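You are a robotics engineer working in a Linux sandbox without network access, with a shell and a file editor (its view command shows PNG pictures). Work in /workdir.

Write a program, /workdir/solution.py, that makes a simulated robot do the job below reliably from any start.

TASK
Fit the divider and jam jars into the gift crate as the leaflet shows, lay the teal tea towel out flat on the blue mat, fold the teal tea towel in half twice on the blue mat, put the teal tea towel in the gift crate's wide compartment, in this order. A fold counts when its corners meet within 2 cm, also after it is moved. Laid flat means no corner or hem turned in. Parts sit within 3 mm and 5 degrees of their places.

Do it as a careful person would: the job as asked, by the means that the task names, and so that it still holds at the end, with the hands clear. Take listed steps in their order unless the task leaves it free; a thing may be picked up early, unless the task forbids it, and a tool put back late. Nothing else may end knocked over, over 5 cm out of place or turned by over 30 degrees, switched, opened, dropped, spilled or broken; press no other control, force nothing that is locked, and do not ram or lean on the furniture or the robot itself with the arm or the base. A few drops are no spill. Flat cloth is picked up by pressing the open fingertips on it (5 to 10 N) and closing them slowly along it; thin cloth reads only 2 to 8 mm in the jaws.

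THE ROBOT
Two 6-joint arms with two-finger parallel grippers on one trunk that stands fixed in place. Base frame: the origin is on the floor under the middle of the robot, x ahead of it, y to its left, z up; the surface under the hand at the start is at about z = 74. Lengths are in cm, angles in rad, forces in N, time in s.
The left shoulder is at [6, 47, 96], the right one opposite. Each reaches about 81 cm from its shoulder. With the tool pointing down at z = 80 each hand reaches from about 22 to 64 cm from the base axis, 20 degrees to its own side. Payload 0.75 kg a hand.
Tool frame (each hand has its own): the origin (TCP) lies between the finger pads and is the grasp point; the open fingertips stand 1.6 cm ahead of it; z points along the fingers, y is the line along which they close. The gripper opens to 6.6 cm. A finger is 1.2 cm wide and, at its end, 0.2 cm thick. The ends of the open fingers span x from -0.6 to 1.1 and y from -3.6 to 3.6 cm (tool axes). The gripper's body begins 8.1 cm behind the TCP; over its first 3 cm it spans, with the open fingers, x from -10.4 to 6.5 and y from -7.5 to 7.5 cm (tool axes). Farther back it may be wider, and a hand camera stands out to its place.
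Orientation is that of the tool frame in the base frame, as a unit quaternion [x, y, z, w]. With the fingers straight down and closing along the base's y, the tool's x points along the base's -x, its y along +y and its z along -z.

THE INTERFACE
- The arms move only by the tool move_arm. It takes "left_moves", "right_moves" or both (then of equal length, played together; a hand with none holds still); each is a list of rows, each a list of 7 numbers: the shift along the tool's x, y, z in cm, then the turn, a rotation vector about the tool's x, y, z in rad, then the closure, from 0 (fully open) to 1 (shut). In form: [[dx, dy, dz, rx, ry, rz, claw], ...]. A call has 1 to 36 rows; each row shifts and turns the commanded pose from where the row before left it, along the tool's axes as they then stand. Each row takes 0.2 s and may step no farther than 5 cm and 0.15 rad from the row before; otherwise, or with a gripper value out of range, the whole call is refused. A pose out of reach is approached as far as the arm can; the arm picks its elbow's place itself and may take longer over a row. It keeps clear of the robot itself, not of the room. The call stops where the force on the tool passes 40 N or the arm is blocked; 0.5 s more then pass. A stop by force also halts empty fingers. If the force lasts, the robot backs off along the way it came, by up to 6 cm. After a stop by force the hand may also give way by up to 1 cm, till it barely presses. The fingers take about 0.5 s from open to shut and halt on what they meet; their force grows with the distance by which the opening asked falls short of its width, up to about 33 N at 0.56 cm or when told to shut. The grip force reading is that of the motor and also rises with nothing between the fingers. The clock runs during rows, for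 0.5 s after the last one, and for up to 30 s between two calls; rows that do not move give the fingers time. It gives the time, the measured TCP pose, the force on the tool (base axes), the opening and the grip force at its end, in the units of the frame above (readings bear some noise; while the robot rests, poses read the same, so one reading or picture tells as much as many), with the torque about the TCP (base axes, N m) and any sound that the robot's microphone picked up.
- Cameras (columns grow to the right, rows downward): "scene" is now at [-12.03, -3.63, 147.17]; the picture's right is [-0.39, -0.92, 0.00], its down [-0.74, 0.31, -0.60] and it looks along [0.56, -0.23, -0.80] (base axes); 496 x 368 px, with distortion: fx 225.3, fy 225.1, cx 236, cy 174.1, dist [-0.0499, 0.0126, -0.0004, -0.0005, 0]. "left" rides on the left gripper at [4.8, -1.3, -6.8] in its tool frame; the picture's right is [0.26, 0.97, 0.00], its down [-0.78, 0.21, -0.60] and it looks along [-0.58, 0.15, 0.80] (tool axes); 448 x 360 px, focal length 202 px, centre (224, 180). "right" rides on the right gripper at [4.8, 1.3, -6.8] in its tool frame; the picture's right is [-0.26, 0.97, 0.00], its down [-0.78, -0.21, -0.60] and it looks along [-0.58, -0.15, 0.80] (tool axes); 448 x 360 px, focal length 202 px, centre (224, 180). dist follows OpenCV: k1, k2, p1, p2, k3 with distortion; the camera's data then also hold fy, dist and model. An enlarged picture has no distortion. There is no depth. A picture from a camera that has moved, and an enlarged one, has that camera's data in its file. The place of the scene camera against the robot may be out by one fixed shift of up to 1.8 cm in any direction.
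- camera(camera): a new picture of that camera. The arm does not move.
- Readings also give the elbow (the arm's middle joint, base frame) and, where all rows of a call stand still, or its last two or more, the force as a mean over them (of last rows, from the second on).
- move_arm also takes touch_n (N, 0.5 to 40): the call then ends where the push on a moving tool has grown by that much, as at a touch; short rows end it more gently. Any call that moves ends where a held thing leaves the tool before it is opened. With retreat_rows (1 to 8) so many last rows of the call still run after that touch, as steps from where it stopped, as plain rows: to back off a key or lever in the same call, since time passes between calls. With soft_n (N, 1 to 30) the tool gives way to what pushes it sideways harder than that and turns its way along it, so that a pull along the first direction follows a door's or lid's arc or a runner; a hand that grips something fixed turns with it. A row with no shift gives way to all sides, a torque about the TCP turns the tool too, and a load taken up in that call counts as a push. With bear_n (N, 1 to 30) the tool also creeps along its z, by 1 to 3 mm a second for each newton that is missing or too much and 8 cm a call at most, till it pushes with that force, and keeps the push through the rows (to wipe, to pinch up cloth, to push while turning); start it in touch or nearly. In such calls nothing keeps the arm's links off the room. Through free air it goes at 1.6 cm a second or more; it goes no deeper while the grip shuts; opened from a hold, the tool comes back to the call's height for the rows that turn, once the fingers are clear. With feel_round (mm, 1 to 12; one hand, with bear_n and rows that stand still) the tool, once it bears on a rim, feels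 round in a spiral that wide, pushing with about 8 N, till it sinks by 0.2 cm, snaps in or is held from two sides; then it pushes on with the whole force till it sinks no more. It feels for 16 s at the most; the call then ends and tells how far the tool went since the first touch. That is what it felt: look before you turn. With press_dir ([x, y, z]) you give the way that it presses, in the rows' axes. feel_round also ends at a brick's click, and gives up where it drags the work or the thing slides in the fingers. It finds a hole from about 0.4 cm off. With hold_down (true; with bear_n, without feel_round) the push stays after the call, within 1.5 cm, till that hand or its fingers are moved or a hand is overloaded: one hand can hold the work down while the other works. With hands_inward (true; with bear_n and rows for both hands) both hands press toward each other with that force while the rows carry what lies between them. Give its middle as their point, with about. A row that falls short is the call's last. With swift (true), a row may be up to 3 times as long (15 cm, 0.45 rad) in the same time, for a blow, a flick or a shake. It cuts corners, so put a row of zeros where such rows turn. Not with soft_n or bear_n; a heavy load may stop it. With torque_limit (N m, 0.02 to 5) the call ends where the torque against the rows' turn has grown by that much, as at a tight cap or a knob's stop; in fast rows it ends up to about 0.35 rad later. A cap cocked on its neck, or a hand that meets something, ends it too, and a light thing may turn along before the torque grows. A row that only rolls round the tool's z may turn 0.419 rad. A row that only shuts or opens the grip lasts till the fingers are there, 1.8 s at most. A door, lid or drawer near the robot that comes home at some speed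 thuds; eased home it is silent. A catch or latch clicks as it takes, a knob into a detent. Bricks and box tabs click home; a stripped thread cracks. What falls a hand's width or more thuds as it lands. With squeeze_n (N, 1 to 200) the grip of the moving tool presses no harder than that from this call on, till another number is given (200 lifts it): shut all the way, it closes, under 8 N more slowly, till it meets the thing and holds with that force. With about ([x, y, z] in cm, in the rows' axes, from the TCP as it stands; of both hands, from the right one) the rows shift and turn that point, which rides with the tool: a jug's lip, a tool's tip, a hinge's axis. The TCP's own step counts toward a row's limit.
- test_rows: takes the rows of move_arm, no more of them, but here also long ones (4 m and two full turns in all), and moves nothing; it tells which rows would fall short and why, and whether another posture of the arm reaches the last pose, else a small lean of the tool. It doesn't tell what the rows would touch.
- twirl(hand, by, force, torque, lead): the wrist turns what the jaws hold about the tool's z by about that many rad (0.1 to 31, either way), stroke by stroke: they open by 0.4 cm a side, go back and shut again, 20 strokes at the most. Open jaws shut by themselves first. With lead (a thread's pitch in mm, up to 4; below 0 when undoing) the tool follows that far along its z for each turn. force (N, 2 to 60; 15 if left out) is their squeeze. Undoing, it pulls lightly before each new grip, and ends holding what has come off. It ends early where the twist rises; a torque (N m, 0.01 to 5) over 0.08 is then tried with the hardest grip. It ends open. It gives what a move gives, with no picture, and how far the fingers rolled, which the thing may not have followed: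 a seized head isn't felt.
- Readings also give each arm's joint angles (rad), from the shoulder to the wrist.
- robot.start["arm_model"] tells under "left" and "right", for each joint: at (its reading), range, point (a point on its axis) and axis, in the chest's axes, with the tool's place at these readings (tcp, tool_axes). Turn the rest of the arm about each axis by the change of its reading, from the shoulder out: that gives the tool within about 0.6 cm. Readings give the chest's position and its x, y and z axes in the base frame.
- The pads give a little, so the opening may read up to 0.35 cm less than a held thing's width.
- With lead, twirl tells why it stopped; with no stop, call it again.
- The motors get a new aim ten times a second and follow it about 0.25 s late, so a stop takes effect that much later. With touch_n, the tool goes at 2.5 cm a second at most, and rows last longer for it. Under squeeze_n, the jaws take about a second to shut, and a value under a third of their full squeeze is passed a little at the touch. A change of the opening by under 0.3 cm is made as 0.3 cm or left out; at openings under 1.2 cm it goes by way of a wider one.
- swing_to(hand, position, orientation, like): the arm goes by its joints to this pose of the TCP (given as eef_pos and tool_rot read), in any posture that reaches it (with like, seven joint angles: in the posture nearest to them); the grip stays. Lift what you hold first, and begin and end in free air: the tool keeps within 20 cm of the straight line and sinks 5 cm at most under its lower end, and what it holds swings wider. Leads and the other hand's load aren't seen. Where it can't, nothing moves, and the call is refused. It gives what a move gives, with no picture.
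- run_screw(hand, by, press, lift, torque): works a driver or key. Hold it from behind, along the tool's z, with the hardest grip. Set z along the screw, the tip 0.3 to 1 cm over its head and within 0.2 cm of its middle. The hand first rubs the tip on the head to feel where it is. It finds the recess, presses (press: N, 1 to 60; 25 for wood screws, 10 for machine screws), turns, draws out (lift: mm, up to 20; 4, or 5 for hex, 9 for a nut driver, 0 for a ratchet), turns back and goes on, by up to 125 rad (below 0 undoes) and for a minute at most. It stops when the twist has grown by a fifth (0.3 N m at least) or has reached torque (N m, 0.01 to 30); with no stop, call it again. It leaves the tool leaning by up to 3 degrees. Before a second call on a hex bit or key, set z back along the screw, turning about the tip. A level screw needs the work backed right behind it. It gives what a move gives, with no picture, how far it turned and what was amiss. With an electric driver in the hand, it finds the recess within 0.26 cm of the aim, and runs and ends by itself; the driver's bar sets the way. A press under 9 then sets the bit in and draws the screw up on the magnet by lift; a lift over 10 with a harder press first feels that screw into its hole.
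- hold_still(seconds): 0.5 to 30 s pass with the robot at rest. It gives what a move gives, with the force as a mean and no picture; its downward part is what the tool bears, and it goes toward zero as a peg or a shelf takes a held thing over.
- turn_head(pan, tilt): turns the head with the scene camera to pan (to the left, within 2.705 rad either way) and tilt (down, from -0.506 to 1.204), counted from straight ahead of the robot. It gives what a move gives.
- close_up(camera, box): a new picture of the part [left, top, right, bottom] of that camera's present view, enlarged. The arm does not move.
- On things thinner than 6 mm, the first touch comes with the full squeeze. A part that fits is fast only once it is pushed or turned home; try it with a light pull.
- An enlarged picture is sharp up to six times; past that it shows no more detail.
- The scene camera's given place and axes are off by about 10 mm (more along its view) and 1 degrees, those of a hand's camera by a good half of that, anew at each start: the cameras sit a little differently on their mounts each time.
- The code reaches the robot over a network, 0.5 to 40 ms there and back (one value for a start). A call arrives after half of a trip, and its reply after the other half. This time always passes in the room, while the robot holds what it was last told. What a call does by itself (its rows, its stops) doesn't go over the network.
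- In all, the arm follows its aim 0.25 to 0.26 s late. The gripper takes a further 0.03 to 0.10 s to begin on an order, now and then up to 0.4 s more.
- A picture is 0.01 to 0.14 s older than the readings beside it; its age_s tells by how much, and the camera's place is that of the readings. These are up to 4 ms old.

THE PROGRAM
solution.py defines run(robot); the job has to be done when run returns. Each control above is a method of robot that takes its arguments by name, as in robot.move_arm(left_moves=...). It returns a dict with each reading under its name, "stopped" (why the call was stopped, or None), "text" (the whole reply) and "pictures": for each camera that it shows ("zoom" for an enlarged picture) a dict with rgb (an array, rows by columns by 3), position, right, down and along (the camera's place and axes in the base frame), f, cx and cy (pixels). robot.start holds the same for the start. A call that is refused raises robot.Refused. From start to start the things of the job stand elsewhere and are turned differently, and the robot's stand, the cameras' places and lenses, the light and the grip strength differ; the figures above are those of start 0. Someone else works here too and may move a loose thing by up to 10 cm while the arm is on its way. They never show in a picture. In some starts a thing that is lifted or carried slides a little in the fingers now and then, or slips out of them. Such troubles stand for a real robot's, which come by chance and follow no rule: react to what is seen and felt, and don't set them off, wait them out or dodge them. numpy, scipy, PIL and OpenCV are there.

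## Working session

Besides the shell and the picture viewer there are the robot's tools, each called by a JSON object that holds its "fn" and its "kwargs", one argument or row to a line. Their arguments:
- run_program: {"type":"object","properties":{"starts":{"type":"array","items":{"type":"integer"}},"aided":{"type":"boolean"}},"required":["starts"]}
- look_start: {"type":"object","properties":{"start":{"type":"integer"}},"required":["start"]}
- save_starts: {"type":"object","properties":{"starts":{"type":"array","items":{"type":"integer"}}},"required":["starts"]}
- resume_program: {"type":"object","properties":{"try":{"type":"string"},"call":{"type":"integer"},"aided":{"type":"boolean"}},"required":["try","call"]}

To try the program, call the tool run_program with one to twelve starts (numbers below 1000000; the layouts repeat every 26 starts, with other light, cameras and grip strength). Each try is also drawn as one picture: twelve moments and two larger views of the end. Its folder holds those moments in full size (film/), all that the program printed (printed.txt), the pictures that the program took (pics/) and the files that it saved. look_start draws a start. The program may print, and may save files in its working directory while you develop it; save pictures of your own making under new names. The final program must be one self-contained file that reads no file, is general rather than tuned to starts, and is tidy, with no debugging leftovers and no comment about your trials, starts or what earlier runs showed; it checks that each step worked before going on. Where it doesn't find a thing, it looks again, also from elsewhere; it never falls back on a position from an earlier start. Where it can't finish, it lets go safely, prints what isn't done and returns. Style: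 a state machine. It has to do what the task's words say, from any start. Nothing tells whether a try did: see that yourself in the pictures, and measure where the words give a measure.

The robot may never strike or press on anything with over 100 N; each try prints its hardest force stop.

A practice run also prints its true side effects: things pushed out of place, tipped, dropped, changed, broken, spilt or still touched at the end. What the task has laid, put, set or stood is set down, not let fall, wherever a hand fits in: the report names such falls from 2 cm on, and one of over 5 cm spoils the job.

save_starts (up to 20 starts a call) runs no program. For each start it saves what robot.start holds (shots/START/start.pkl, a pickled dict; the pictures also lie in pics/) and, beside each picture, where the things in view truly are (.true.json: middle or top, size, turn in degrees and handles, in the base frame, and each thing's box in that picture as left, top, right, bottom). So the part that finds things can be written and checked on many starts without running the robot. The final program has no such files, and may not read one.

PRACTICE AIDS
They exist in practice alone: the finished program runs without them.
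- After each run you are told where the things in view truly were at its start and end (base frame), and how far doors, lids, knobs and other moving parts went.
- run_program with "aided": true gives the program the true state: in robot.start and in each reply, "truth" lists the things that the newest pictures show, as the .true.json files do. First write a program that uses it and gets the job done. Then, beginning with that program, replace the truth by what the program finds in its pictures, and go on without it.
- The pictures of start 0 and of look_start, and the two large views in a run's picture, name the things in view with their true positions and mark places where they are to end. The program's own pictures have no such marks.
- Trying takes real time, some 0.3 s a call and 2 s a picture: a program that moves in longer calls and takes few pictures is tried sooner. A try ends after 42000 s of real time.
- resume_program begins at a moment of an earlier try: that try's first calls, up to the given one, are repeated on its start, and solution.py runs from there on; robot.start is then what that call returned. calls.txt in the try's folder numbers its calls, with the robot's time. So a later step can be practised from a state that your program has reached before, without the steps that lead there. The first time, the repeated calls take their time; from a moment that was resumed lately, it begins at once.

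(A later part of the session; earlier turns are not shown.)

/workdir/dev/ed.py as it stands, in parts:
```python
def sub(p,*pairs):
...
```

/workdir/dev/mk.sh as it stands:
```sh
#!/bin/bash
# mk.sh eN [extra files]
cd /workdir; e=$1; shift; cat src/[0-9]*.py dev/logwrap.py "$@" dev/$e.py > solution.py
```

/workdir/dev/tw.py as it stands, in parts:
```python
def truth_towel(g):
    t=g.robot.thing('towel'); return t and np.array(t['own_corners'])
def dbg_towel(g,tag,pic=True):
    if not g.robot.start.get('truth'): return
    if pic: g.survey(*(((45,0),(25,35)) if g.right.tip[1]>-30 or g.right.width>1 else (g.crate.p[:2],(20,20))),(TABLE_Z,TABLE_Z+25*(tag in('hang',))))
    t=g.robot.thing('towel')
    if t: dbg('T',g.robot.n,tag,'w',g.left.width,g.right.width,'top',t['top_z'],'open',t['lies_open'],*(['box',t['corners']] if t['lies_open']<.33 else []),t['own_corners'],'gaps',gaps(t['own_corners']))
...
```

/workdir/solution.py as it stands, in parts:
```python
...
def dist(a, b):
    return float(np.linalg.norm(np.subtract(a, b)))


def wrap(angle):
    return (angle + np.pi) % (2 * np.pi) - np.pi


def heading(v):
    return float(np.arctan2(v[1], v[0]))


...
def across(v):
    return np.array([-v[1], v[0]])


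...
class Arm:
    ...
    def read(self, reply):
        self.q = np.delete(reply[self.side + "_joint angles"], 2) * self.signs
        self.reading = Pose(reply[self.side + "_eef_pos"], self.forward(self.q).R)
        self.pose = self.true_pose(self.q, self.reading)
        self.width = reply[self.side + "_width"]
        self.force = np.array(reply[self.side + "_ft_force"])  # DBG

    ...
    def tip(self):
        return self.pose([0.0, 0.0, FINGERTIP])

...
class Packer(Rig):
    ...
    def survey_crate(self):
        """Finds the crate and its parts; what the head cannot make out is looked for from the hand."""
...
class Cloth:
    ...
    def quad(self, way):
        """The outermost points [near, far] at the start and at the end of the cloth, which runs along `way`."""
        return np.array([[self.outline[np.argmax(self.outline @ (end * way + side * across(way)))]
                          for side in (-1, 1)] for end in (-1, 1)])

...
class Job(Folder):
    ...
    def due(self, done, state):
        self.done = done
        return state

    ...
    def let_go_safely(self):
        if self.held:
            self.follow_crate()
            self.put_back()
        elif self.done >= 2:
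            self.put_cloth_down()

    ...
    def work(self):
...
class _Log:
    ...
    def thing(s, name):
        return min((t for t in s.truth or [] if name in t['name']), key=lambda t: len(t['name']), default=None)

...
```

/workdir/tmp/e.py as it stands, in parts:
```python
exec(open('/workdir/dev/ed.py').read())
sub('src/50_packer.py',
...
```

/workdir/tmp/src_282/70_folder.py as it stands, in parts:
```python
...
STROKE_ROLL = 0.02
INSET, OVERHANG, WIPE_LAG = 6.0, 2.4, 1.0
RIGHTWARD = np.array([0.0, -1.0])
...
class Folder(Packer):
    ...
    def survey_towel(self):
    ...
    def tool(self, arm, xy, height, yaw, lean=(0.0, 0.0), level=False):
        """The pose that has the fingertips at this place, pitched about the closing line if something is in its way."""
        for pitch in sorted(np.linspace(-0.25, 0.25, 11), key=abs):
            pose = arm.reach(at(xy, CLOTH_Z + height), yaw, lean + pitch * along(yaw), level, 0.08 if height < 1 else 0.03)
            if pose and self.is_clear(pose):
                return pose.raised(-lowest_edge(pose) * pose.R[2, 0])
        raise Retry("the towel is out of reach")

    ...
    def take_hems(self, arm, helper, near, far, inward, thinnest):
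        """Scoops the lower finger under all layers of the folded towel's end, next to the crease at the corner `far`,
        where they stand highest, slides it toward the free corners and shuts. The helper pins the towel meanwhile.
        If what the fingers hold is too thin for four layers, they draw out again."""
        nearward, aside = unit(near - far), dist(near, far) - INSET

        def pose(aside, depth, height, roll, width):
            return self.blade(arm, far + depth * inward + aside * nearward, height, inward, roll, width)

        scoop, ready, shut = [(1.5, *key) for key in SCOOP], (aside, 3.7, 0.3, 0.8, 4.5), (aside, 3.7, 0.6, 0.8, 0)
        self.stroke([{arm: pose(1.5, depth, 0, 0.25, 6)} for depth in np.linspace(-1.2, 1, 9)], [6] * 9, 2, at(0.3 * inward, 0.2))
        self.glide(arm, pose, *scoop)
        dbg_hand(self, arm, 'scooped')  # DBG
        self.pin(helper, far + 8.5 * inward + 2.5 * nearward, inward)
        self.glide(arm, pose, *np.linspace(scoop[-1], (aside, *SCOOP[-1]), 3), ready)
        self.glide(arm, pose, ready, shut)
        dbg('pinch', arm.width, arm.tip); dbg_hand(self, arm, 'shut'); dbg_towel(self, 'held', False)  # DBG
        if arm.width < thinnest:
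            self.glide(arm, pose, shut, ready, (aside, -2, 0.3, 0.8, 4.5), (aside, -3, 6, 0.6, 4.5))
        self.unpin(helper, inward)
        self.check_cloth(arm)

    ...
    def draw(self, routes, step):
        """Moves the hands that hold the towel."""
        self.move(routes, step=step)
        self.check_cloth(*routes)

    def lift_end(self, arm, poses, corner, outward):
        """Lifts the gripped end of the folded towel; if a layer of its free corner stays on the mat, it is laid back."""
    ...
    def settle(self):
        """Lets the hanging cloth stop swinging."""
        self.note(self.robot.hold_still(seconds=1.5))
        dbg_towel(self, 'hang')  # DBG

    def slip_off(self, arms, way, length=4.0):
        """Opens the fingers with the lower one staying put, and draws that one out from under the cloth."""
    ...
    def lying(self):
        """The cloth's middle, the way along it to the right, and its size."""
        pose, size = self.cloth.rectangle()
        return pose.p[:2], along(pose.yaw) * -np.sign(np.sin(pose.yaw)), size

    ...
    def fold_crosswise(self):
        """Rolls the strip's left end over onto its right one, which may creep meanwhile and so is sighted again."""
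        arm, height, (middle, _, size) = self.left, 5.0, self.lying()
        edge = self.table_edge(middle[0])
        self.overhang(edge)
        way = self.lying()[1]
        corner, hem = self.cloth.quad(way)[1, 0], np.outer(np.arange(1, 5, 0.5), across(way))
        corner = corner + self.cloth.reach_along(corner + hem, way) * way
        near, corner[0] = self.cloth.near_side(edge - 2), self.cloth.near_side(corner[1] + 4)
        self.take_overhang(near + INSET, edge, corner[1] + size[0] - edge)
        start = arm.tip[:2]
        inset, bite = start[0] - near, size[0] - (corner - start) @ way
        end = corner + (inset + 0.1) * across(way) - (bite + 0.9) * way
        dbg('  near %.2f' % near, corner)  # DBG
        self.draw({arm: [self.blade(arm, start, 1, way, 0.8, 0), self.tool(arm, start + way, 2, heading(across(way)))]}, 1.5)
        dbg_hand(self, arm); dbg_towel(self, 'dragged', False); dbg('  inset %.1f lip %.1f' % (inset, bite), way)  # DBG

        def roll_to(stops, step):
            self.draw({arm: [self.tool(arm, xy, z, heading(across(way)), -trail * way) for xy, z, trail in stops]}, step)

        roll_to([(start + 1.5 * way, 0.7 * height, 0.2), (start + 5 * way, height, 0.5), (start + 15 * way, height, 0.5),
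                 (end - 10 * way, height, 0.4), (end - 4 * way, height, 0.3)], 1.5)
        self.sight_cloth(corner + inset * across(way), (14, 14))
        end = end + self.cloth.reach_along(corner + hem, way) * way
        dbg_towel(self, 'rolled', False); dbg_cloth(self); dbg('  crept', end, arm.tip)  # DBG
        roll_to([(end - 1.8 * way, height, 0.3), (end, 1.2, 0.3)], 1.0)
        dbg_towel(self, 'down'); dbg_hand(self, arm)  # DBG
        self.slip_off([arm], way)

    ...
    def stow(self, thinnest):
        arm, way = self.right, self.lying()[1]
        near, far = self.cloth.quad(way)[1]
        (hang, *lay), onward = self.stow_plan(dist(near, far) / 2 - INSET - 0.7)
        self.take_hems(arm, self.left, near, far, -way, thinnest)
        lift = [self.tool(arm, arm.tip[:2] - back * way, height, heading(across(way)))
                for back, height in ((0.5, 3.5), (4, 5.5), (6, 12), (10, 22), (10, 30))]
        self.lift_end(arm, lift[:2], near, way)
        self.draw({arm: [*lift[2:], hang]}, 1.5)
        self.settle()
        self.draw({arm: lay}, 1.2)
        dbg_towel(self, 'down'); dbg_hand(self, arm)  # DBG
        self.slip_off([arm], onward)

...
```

```bash
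cd /workdir && python3 - <<'E'
exec(open('/workdir/dev/ed.py').read())
sub('src/70_folder.py',('INSET, OVERHANG, WIPE_LAG = 6.0, 2.4, 1.0','FOLD_INSET, CARRY_INSET = 6.0, 6.0\nOVERHANG, WIPE_LAG = 2.4, 1.0'),('dist(near, far) - INSET','dist(near, far) - CARRY_INSET'),('near + INSET','near + FOLD_INSET'),('/ 2 - INSET - 0.7','/ 2 - CARRY_INSET - 0.7'))
E
grep -n "INSET" src/*.py; cat > dev/fy.py <<'E'
VS=dict(B=(4.5,0,.2),C=(6,-.15,.1),D=(4.5,-.1,.1),E=(3.5,-.05,.2))
class T(Job):
    def leaflet(s):
        s.survey_crate(); return s.due(2,'check_towel')
    def oc(s):
        s.robot.camera(camera='right'); return np.array(s.robot.thing('towel')['own_corners'])
    def cycle(s,name):
        global CARRY_INSET
        CARRY_INSET,t0,t1=VS[name]
        arm,way=s.right,s.lying()[1]; near,far=s.cloth.quad(way)[1]; c0=truth_towel(s); y0=heading(way)
        gap=lambda c:max(dist(a,b) for a in c for b in c)
        if not hasattr(s,'o'): s.o=np.argsort(-c0[:,2])
        def fl():
            c=s.oc()[s.o]; m=c[1:3].mean(0); return ' '.join('%4.1f'%v for k in(0,3) for v in (-(c[k]-m)[1],(c[k]-m)[2]))
        s.take_hems(arm,s.left,near,far,-way,.355)
        lift=[s.tool(arm,arm.tip[:2]-back*way,height,heading(across(way)),-t0*way*(height>4)) for back,height in ((0.5,3.5),(4,5.5),(6,12),(10,22),(10,30))]
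        s.lift_end(arm,lift[:2],near,way); w=RIGHTWARD; x=40-(dist(near,far)/2-CARRY_INSET-.7); o=np.array([x,s.mat[1]+4])
        hang,*lay=[s.tool(arm,o+y*w,h,heading(across(w)),-(t0+k*(t1-t0))*w) for y,h,k in ((-14,30,0),(-14,23,0),(-11,19,0),(-9,17,0),(-2,9.5,.5*(t0==0)),(5,3,1 if t0==0 else .3),(7,1.2,1))]
        s.draw({arm:[*lift[2:],hang]},1.5); s.settle(); a=fl(); s.draw({arm:lay},1.2); b=fl(); s.slip_off([arm],w)
        s.survey_towel(); c=truth_towel(s); t=s.robot.thing('towel'); m,way,size=s.lying()
        print(name,'hang',a,'| down',b,'| gap %.1f>%.1f'%(gap(c0),gap(c)),'top',t['top_z'],'skew %.0f'%np.degrees(wrap(heading(way)+np.pi/2)),'mid',(m-[40,o[1]]).round(1),size.round(1))
    def put_away(s):
        k=int(abs(s.robot.start['left_eef_pos'][0])*100)%4; names=list('BCDE'); 
        for name in names[k:]+names[:k]:
            for _ in range(2):
                try: s.cycle(name); break
                except Retry as e:
                    print(name,e); s.let_go_safely(); s.survey_towel()
def run(robot):
    T(_Log(robot)).work()
E
bash dev/mk.sh fy dev/tw.py; python3 -c "import ast;ast.parse(open('solution.py').read())"; sed -i 's/^def dbg_hand(g,arm,tag=..):/def dbg_hand(g,arm,tag=""):\n    return/; s/^def dbg_towel(g,tag,pic=True):/def dbg_towel(g,tag,pic=True):\n    return/' solution.py; grep -n -A2 "^def dbg_hand\|^def dbg_towel" solution.py
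```

```text
src/70_folder.py:9:FOLD_INSET, CARRY_INSET = 6.0, 6.0
src/70_folder.py:224:        nearward, aside = unit(near - far), dist(near, far) - CARRY_INSET
src/70_folder.py:485:        self.take_overhang(near + FOLD_INSET, edge, corner[1] + size[0] - edge)
src/70_folder.py:537:        (hang, *lay), onward = self.stow_plan(dist(near, far) / 2 - CARRY_INSET - 0.7)
2513:def dbg_towel(g,tag,pic=True):
2514-    return
2515-    if not g.robot.start.get('truth'): return
--
2538:def dbg_hand(g,arm,tag=""):
2539-    return
2540-    if not g.robot.start.get('truth'): return
```

{"fn": "run_program", "kwargs": {
  "starts": [142,143,50,81,135,10],
  "aided": true
}}

```text
start 142: the program ran to its end; ended at 577 s after 253 calls; force stops 0; side effects: none; picture: runs/288_start142/film.png
truly, at the start (base frame, cm): crate divider middle [45.8, -45.3, 77.0], turned -103.0 degrees; strawberry jam jar middle [47.7, -57.8, 78.0], turned -103.0 degrees; quince jam jar middle [53.3, -52.4, 78.0], turned -103.0 degrees; gooseberry jam jar middle [38.9, -55.8, 78.0], turned -103.0 degrees; rhubarb jam jar middle [36.1, -48.5, 78.0], turned -103.0 degrees; blackberry jam jar middle [44.7, -50.4, 78.0], turned -103.0 degrees; teal tea towel middle [48.3, 22.9, 75.5], its own corners [[52.8, 5.2, 74.1], [67.4, 14.2, 74.1], [29.7, 28.8, 74.1], [34.4, 16.7, 74.1]], 37% lying open; blue mat top [45.0, -7.0, 74.0], turned -90.0 degrees; gift crate's wide compartment top [44.5, -51.2, 74.6], turned -103.0 degrees; gift crate middle [45.3, -47.7, 76.1], turned -103.0 degrees
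truly, at the end (base frame, cm): crate divider middle [45.8, -45.3, 77.0], turned -103.0 degrees; strawberry jam jar middle [47.7, -57.8, 78.0], turned -103.0 degrees; quince jam jar middle [53.3, -52.4, 78.0], turned -103.0 degrees; gooseberry jam jar middle [38.9, -55.8, 78.0], turned -103.0 degrees; rhubarb jam jar middle [36.1, -48.5, 78.0], turned -103.0 degrees; blackberry jam jar middle [44.7, -50.4, 78.0], turned -103.0 degrees; teal tea towel middle [41.7, -4.4, 75.1], its own corners [[35.8, -13.0, 76.1], [37.2, -15.0, 76.2], [35.3, -16.2, 74.6], [35.5, -15.9, 74.1]], 21% lying open; blue mat top [45.0, -7.0, 74.0], turned -90.0 degrees; gift crate's wide compartment top [44.5, -51.2, 74.6], turned -103.0 degrees; gift crate middle [45.3, -47.7, 76.1], turned -103.0 degrees
B hang -0.6  0.2  0.6 -0.8 | down -0.6 -0.2  2.3 -1.0 | gap 1.1>1.4 top 77.3 skew 5 mid [-1.1 -0.1] [22.6 13.8]
C the towel is out of reach
C the towel is out of reach
D the towel is out of reach
D hang -1.1 -1.9  1.2 -2.8 | down -0.2 -2.4  2.2 -1.7 | gap 3.0>4.1 top 78.1 skew 1 mid [ 1.5 -3.8] [21.6 14.5]
E hang -1.6 -2.1  0.5 -2.7 | down -1.0 -2.6  1.2 -2.2 | gap 4.1>3.6 top 77.4 skew 0 mid [ 2.2 -1.8] [23.9 14.9]
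Not done: put the towel in the crate

start 143: the program ran to its end; ended at 552 s after 241 calls; force stops 0; side effects: none; picture: runs/288_start143/film.png
truly, at the start (base frame, cm): crate divider middle [54.7, -46.2, 77.0], turned -107.0 degrees; strawberry jam jar middle [55.6, -58.8, 78.0], turned -107.0 degrees; quince jam jar middle [61.6, -53.9, 78.0], turned -107.0 degrees; gooseberry jam jar middle [47.0, -56.2, 78.0], turned -107.0 degrees; rhubarb jam jar middle [44.8, -48.7, 78.0], turned -107.0 degrees; blackberry jam jar middle [53.2, -51.3, 78.0], turned -107.0 degrees; teal tea towel middle [46.6, 18.7, 75.5], its own corners [[54.0, 2.1, 74.1], [66.9, 13.4, 74.1], [27.3, 21.6, 74.1], [33.4, 10.0, 74.1]], 37% lying open; blue mat top [45.0, -7.0, 74.0], turned -90.0 degrees; gift crate's wide compartment top [53.0, -52.0, 74.6], turned -107.0 degrees; gift crate middle [54.0, -48.6, 76.1], turned -107.0 degrees
truly, at the end (base frame, cm): crate divider middle [54.7, -46.2, 77.0], turned -107.0 degrees; strawberry jam jar middle [55.6, -58.8, 78.0], turned -107.0 degrees; quince jam jar middle [61.6, -53.9, 78.0], turned -107.0 degrees; gooseberry jam jar middle [47.0, -56.2, 78.0], turned -107.0 degrees; rhubarb jam jar middle [44.8, -48.7, 78.0], turned -107.0 degrees; blackberry jam jar middle [53.2, -51.3, 78.0], turned -107.0 degrees; teal tea towel middle [41.1, -3.6, 75.0], its own corners [[37.8, -14.5, 74.9], [37.3, -15.1, 74.6], [35.9, -15.3, 74.2], [34.5, -15.0, 74.1]], 19% lying open; blue mat top [45.0, -7.0, 74.0], turned -90.0 degrees; gift crate's wide compartment top [53.0, -52.0, 74.6], turned -107.0 degrees; gift crate middle [54.0, -48.6, 76.1], turned -107.0 degrees
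B hang -0.9  0.2  0.1 -2.1 | down -1.1  0.0  1.4 -2.0 | gap 0.9>1.0 top 77.8 skew -0 mid [-0.9 -0.2] [22.7 13.8]
C the towel is out of reach
C the towel is out of reach
D hang -0.7  0.5  0.0 -1.9 | down -0.5 -0.2  1.1 -1.2 | gap 1.3>2.5 top 78.2 skew -3 mid [ 0.8 -0.7] [22.7 13.6]
E hang -0.6  0.5  0.1 -1.9 | down -0.6 -0.2  0.7 -1.2 | gap 2.5>3.4 top 78.9 skew 0 mid [ 1.1 -0.7] [22.6 14.1]
Not done: put the towel in the crate

start 50: the program ran to its end; ended at 512 s after 224 calls; force stops 0; side effects: none; picture: runs/288_start50/film.png
truly, at the start (base frame, cm): crate divider middle [42.5, -45.4, 77.0], turned 170.0 degrees; strawberry jam jar middle [30.1, -47.9, 78.0], turned 170.0 degrees; quince jam jar middle [35.7, -53.2, 78.0], turned 170.0 degrees; gooseberry jam jar middle [31.6, -39.0, 78.0], turned 170.0 degrees; rhubarb jam jar middle [38.7, -35.9, 78.0], turned 170.0 degrees; blackberry jam jar middle [37.2, -44.5, 78.0], turned 170.0 degrees; teal tea towel middle [44.4, 20.1, 75.5], its own corners [[58.6, 8.6, 74.1], [65.0, 24.5, 74.1], [26.1, 13.7, 74.1], [36.8, 6.8, 74.1]], 37% lying open; blue mat top [45.0, -7.0, 74.0], turned -90.0 degrees; gift crate middle [40.0, -45.0, 76.1], turned 170.0 degrees
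truly, at the end (base frame, cm): crate divider middle [42.5, -45.4, 77.0], turned 170.0 degrees; strawberry jam jar middle [30.1, -47.9, 78.0], turned 170.0 degrees; quince jam jar middle [35.7, -53.2, 78.0], turned 170.0 degrees; gooseberry jam jar middle [31.6, -39.0, 78.0], turned 170.0 degrees; rhubarb jam jar middle [38.7, -35.9, 78.0], turned 170.0 degrees; blackberry jam jar middle [37.2, -44.5, 78.0], turned 170.0 degrees; teal tea towel middle [41.5, -3.3, 75.0], its own corners [[35.5, -13.2, 74.6], [35.6, -14.2, 74.5], [35.6, -14.6, 74.3], [34.9, -14.7, 74.1]], 19% lying open; blue mat top [45.0, -7.0, 74.0], turned -90.0 degrees; gift crate's wide compartment top [36.5, -44.4, 74.6], turned 170.0 degrees; gift crate middle [40.0, -45.0, 76.1], turned 170.0 degrees
C hang -0.4 -0.1  0.4 -1.4 | down -0.2 -0.2  1.2 -1.3 | gap 1.0>1.2 top 77.2 skew 1 mid [0.2 0.2] [22.5 14.2]
D hang -0.7 -0.3  1.2 -1.1 | down -0.5 -0.4  1.7 -0.6 | gap 1.2>1.3 top 78.6 skew 6 mid [ 2.5 -0. ] [22.6 14.7]
E hang -0.8 -0.5  0.7 -0.8 | down -0.4 -0.7  1.2 -0.5 | gap 1.3>1.4 top 78.6 skew 5 mid [1.7 0.7] [22.7 14.5]
B hang -0.6 -0.3  0.8 -1.1 | down -0.6 -0.6  1.5 -0.6 | gap 1.4>1.7 top 78.6 skew -2 mid [ 2.5 -0.4] [22.8 14.5]
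Not done: put the towel in the crate

start 81: the program ran to its end; ended at 539 s after 241 calls; force stops 0; side effects: none; picture: runs/288_start81/film.png
truly, at the start (base frame, cm): crate divider middle [41.2, -50.1, 77.0], turned 91.0 degrees; strawberry jam jar middle [36.6, -38.4, 78.0], turned 91.0 degrees; quince jam jar middle [32.4, -44.9, 78.0], turned 91.0 degrees; gooseberry jam jar middle [45.6, -38.2, 78.0], turned 91.0 degrees; rhubarb jam jar middle [50.0, -44.7, 78.0], turned 91.0 degrees; blackberry jam jar middle [41.2, -44.8, 78.0], turned 91.0 degrees; teal tea towel middle [44.6, 17.2, 75.5], its own corners [[54.7, 1.9, 74.1], [65.5, 15.2, 74.1], [25.1, 16.7, 74.1], [33.4, 6.8, 74.1]], 37% lying open; blue mat top [45.0, -7.0, 74.0], turned -90.0 degrees; gift crate's wide compartment top [41.1, -44.0, 74.6], turned 91.0 degrees; gift crate middle [41.2, -47.6, 76.1], turned 91.0 degrees
truly, at the end (base frame, cm): crate divider middle [41.2, -50.1, 77.0], turned 91.0 degrees; strawberry jam jar middle [36.6, -38.4, 78.0], turned 91.0 degrees; quince jam jar middle [32.4, -44.9, 78.0], turned 91.0 degrees; gooseberry jam jar middle [45.6, -38.2, 78.0], turned 91.0 degrees; rhubarb jam jar middle [50.0, -44.7, 78.0], turned 91.0 degrees; blackberry jam jar middle [41.2, -44.8, 78.0], turned 91.0 degrees; teal tea towel middle [40.8, -3.1, 75.0], its own corners [[37.8, -14.1, 75.0], [36.7, -14.3, 74.6], [36.1, -14.8, 74.3], [35.1, -14.8, 74.1]], 19% lying open; blue mat top [45.0, -7.0, 74.0], turned -90.0 degrees; gift crate's wide compartment top [41.1, -44.0, 74.6], turned 91.0 degrees; gift crate middle [41.2, -47.6, 76.1], turned 91.0 degrees
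B hang -0.2  0.2  0.0 -1.5 | down -0.2  0.1  1.6 -1.6 | gap 0.6>1.2 top 77.9 skew 2 mid [-1.3  0.3] [22.4 12.8]
C the towel is out of reach
C the towel is out of reach
D hang -0.3  0.5  0.7 -1.7 | down -0.6 -0.0  1.4 -0.9 | gap 1.1>2.2 top 77.6 skew 2 mid [ 1.  -0.2] [22.4 14. ]
E hang -0.3  0.7  0.2 -1.5 | down -0.5  0.2  0.7 -0.8 | gap 2.2>2.9 top 77.9 skew 2 mid [ 1.1 -0.2] [22.6 13. ]
Not done: put the towel in the crate

start 135: the program ran to its end; ended at 545 s after 242 calls; force stops 0; side effects: none; picture: runs/288_start135/film.png
truly, at the start (base frame, cm): crate divider middle [48.3, -49.6, 77.0], turned -99.0 degrees; strawberry jam jar middle [50.9, -62.0, 78.0], turned -99.0 degrees; quince jam jar middle [56.1, -56.3, 78.0], turned -99.0 degrees; gooseberry jam jar middle [42.0, -60.6, 78.0], turned -99.0 degrees; rhubarb jam jar middle [38.8, -53.5, 78.0], turned -99.0 degrees; blackberry jam jar middle [47.5, -54.9, 78.0], turned -99.0 degrees; teal tea towel middle [44.6, 22.6, 75.5], its own corners [[52.3, 6.1, 74.1], [65.0, 17.6, 74.1], [25.3, 25.0, 74.1], [32.0, 13.9, 74.1]], 37% lying open; blue mat top [45.0, -7.0, 74.0], turned -90.0 degrees; gift crate's wide compartment top [47.3, -55.6, 74.6], turned -99.0 degrees; gift crate middle [47.9, -52.1, 76.1], turned -99.0 degrees
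truly, at the end (base frame, cm): crate divider middle [48.3, -49.6, 77.0], turned -99.0 degrees; strawberry jam jar middle [50.9, -62.0, 78.0], turned -99.0 degrees; quince jam jar middle [56.1, -56.3, 78.0], turned -99.0 degrees; gooseberry jam jar middle [42.0, -60.6, 78.0], turned -99.0 degrees; rhubarb jam jar middle [38.8, -53.5, 78.0], turned -99.0 degrees; blackberry jam jar middle [47.5, -54.9, 78.0], turned -99.0 degrees; teal tea towel middle [39.6, -5.5, 75.0], its own corners [[34.3, -13.5, 75.9], [34.1, -14.1, 75.9], [33.5, -16.3, 76.2], [32.2, -16.0, 75.8]], 19% lying open; blue mat top [45.0, -7.0, 74.0], turned -90.0 degrees; gift crate's wide compartment top [47.3, -55.6, 74.6], turned -99.0 degrees; gift crate middle [47.9, -52.1, 76.1], turned -99.0 degrees
E hang -0.7  0.6  0.9 -1.7 | down -1.2  0.2  0.9 -1.1 | gap 1.1>1.3 top 77.6 skew 4 mid [-2.4 -0.2] [22.9 12.8]
B hang -1.0 -0.8 -0.0 -2.0 | down -1.3 -0.9  0.9 -1.4 | gap 1.3>2.2 top 77.7 skew -0 mid [ 0.5 -1.3] [22.5 11.6]
C the towel is out of reach
C the towel is out of reach
D hang -1.4 -1.1  2.6 -2.2 | down -0.7 -1.6  2.3  0.2 | gap 3.8>3.3 top 77.3 skew -8 mid [ 0.4 -2.7] [23.2 13.1]
Not done: put the towel in the crate

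start 10: the program ran to its end; ended at 516 s after 225 calls; force stops 0; side effects: none; picture: runs/288_start10/film.png
truly, at the start (base frame, cm): crate divider middle [47.2, -48.4, 77.0], turned 140.0 degrees; strawberry jam jar middle [35.3, -44.3, 78.0], turned 140.0 degrees; quince jam jar middle [37.5, -51.7, 78.0], turned 140.0 degrees; gooseberry jam jar middle [41.1, -37.4, 78.0], turned 140.0 degrees; rhubarb jam jar middle [48.8, -38.3, 78.0], turned 140.0 degrees; blackberry jam jar middle [43.2, -45.0, 78.0], turned 140.0 degrees; teal tea towel middle [44.0, 22.9, 75.5], its own corners [[47.5, 5.0, 74.1], [62.6, 13.2, 74.1], [25.8, 29.9, 74.1], [29.7, 17.5, 74.1]], 37% lying open; blue mat top [45.0, -7.0, 74.0], turned -90.0 degrees; gift crate's wide compartment top [42.6, -44.5, 74.6], turned 140.0 degrees; gift crate middle [45.3, -46.8, 76.1], turned 140.0 degrees
truly, at the end (base frame, cm): crate divider middle [47.2, -48.4, 77.0], turned 140.0 degrees; strawberry jam jar middle [35.3, -44.3, 78.0], turned 140.0 degrees; quince jam jar middle [37.5, -51.7, 78.0], turned 140.0 degrees; gooseberry jam jar middle [41.1, -37.4, 78.0], turned 140.0 degrees; rhubarb jam jar middle [48.8, -38.3, 78.0], turned 140.0 degrees; blackberry jam jar middle [43.2, -45.0, 78.0], turned 140.0 degrees; teal tea towel middle [41.2, -3.1, 75.0], its own corners [[36.9, -13.8, 74.8], [36.9, -14.7, 74.5], [36.2, -15.0, 74.3], [35.6, -15.1, 74.1]], 19% lying open; blue mat top [45.0, -7.0, 74.0], turned -90.0 degrees; gift crate's wide compartment top [42.6, -44.5, 74.6], turned 140.0 degrees; gift crate middle [45.3, -46.8, 76.1], turned 140.0 degrees
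B hang -0.6  0.6 -0.2 -1.5 | down -0.6  0.2  1.6 -1.6 | gap 0.7>1.1 top 76.9 skew 3 mid [-0.3 -0.1] [22.6 17. ]
C hang -0.9  0.6  1.2 -2.3 | down -0.9 -0.0  2.9 -2.2 | gap 1.1>1.2 top 77.6 skew 1 mid [ 0.9 -0.4] [22.6 14.1]
D hang -0.7  0.2  0.3 -1.5 | down -1.1 -0.3  1.6 -1.1 | gap 1.2>1.4 top 78.0 skew -2 mid [ 0.6 -0.6] [22.6 13.2]
E hang -0.4  0.0  0.4 -1.1 | down -0.4 -0.5  0.7 -0.6 | gap 1.4>2.0 top 77.9 skew 3 mid [ 1.3 -0.3] [22.7 13.6]
Not done: put the towel in the crate
```

```bash
cd /workdir && sed -i 's/^FOLD_INSET, CARRY_INSET = 6.0, 6.0/FOLD_INSET, CARRY_INSET = 6.0, 5.5/' src/70_folder.py && bash dev/final.sh; md5sum solution.py; diff solution.py tmp/solution_282.py; grep -n "dbg\|DBG\|open(\|truth\|pickle" solution.py; cp solution.py tmp/solution_289.py; rm -rf tmp/src_289; cp -r src tmp/src_289
```

```text
2427 solution.py
2158aa4fe34f5f7f6e1d3618d0a4df46  solution.py
1708,1709c1708
< FOLD_INSET, CARRY_INSET = 6.0, 5.5
< OVERHANG, WIPE_LAG = 2.4, 1.0
---
> INSET, OVERHANG, WIPE_LAG = 6.0, 2.4, 1.0
1919c1918
<         nearward, aside = unit(near - far), dist(near, far) - CARRY_INSET
---
>         nearward, aside = unit(near - far), dist(near, far) - INSET
2170c2169
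<         self.take_overhang(near + FOLD_INSET, edge, corner[1] + size[0] - edge)
---
>         self.take_overhang(near + INSET, edge, corner[1] + size[0] - edge)
2218c2217
<         (hang, *lay), onward = self.stow_plan(dist(near, far) / 2 - CARRY_INSET - 0.7)
---
>         (hang, *lay), onward = self.stow_plan(dist(near, far) / 2 - INSET - 0.7)
```

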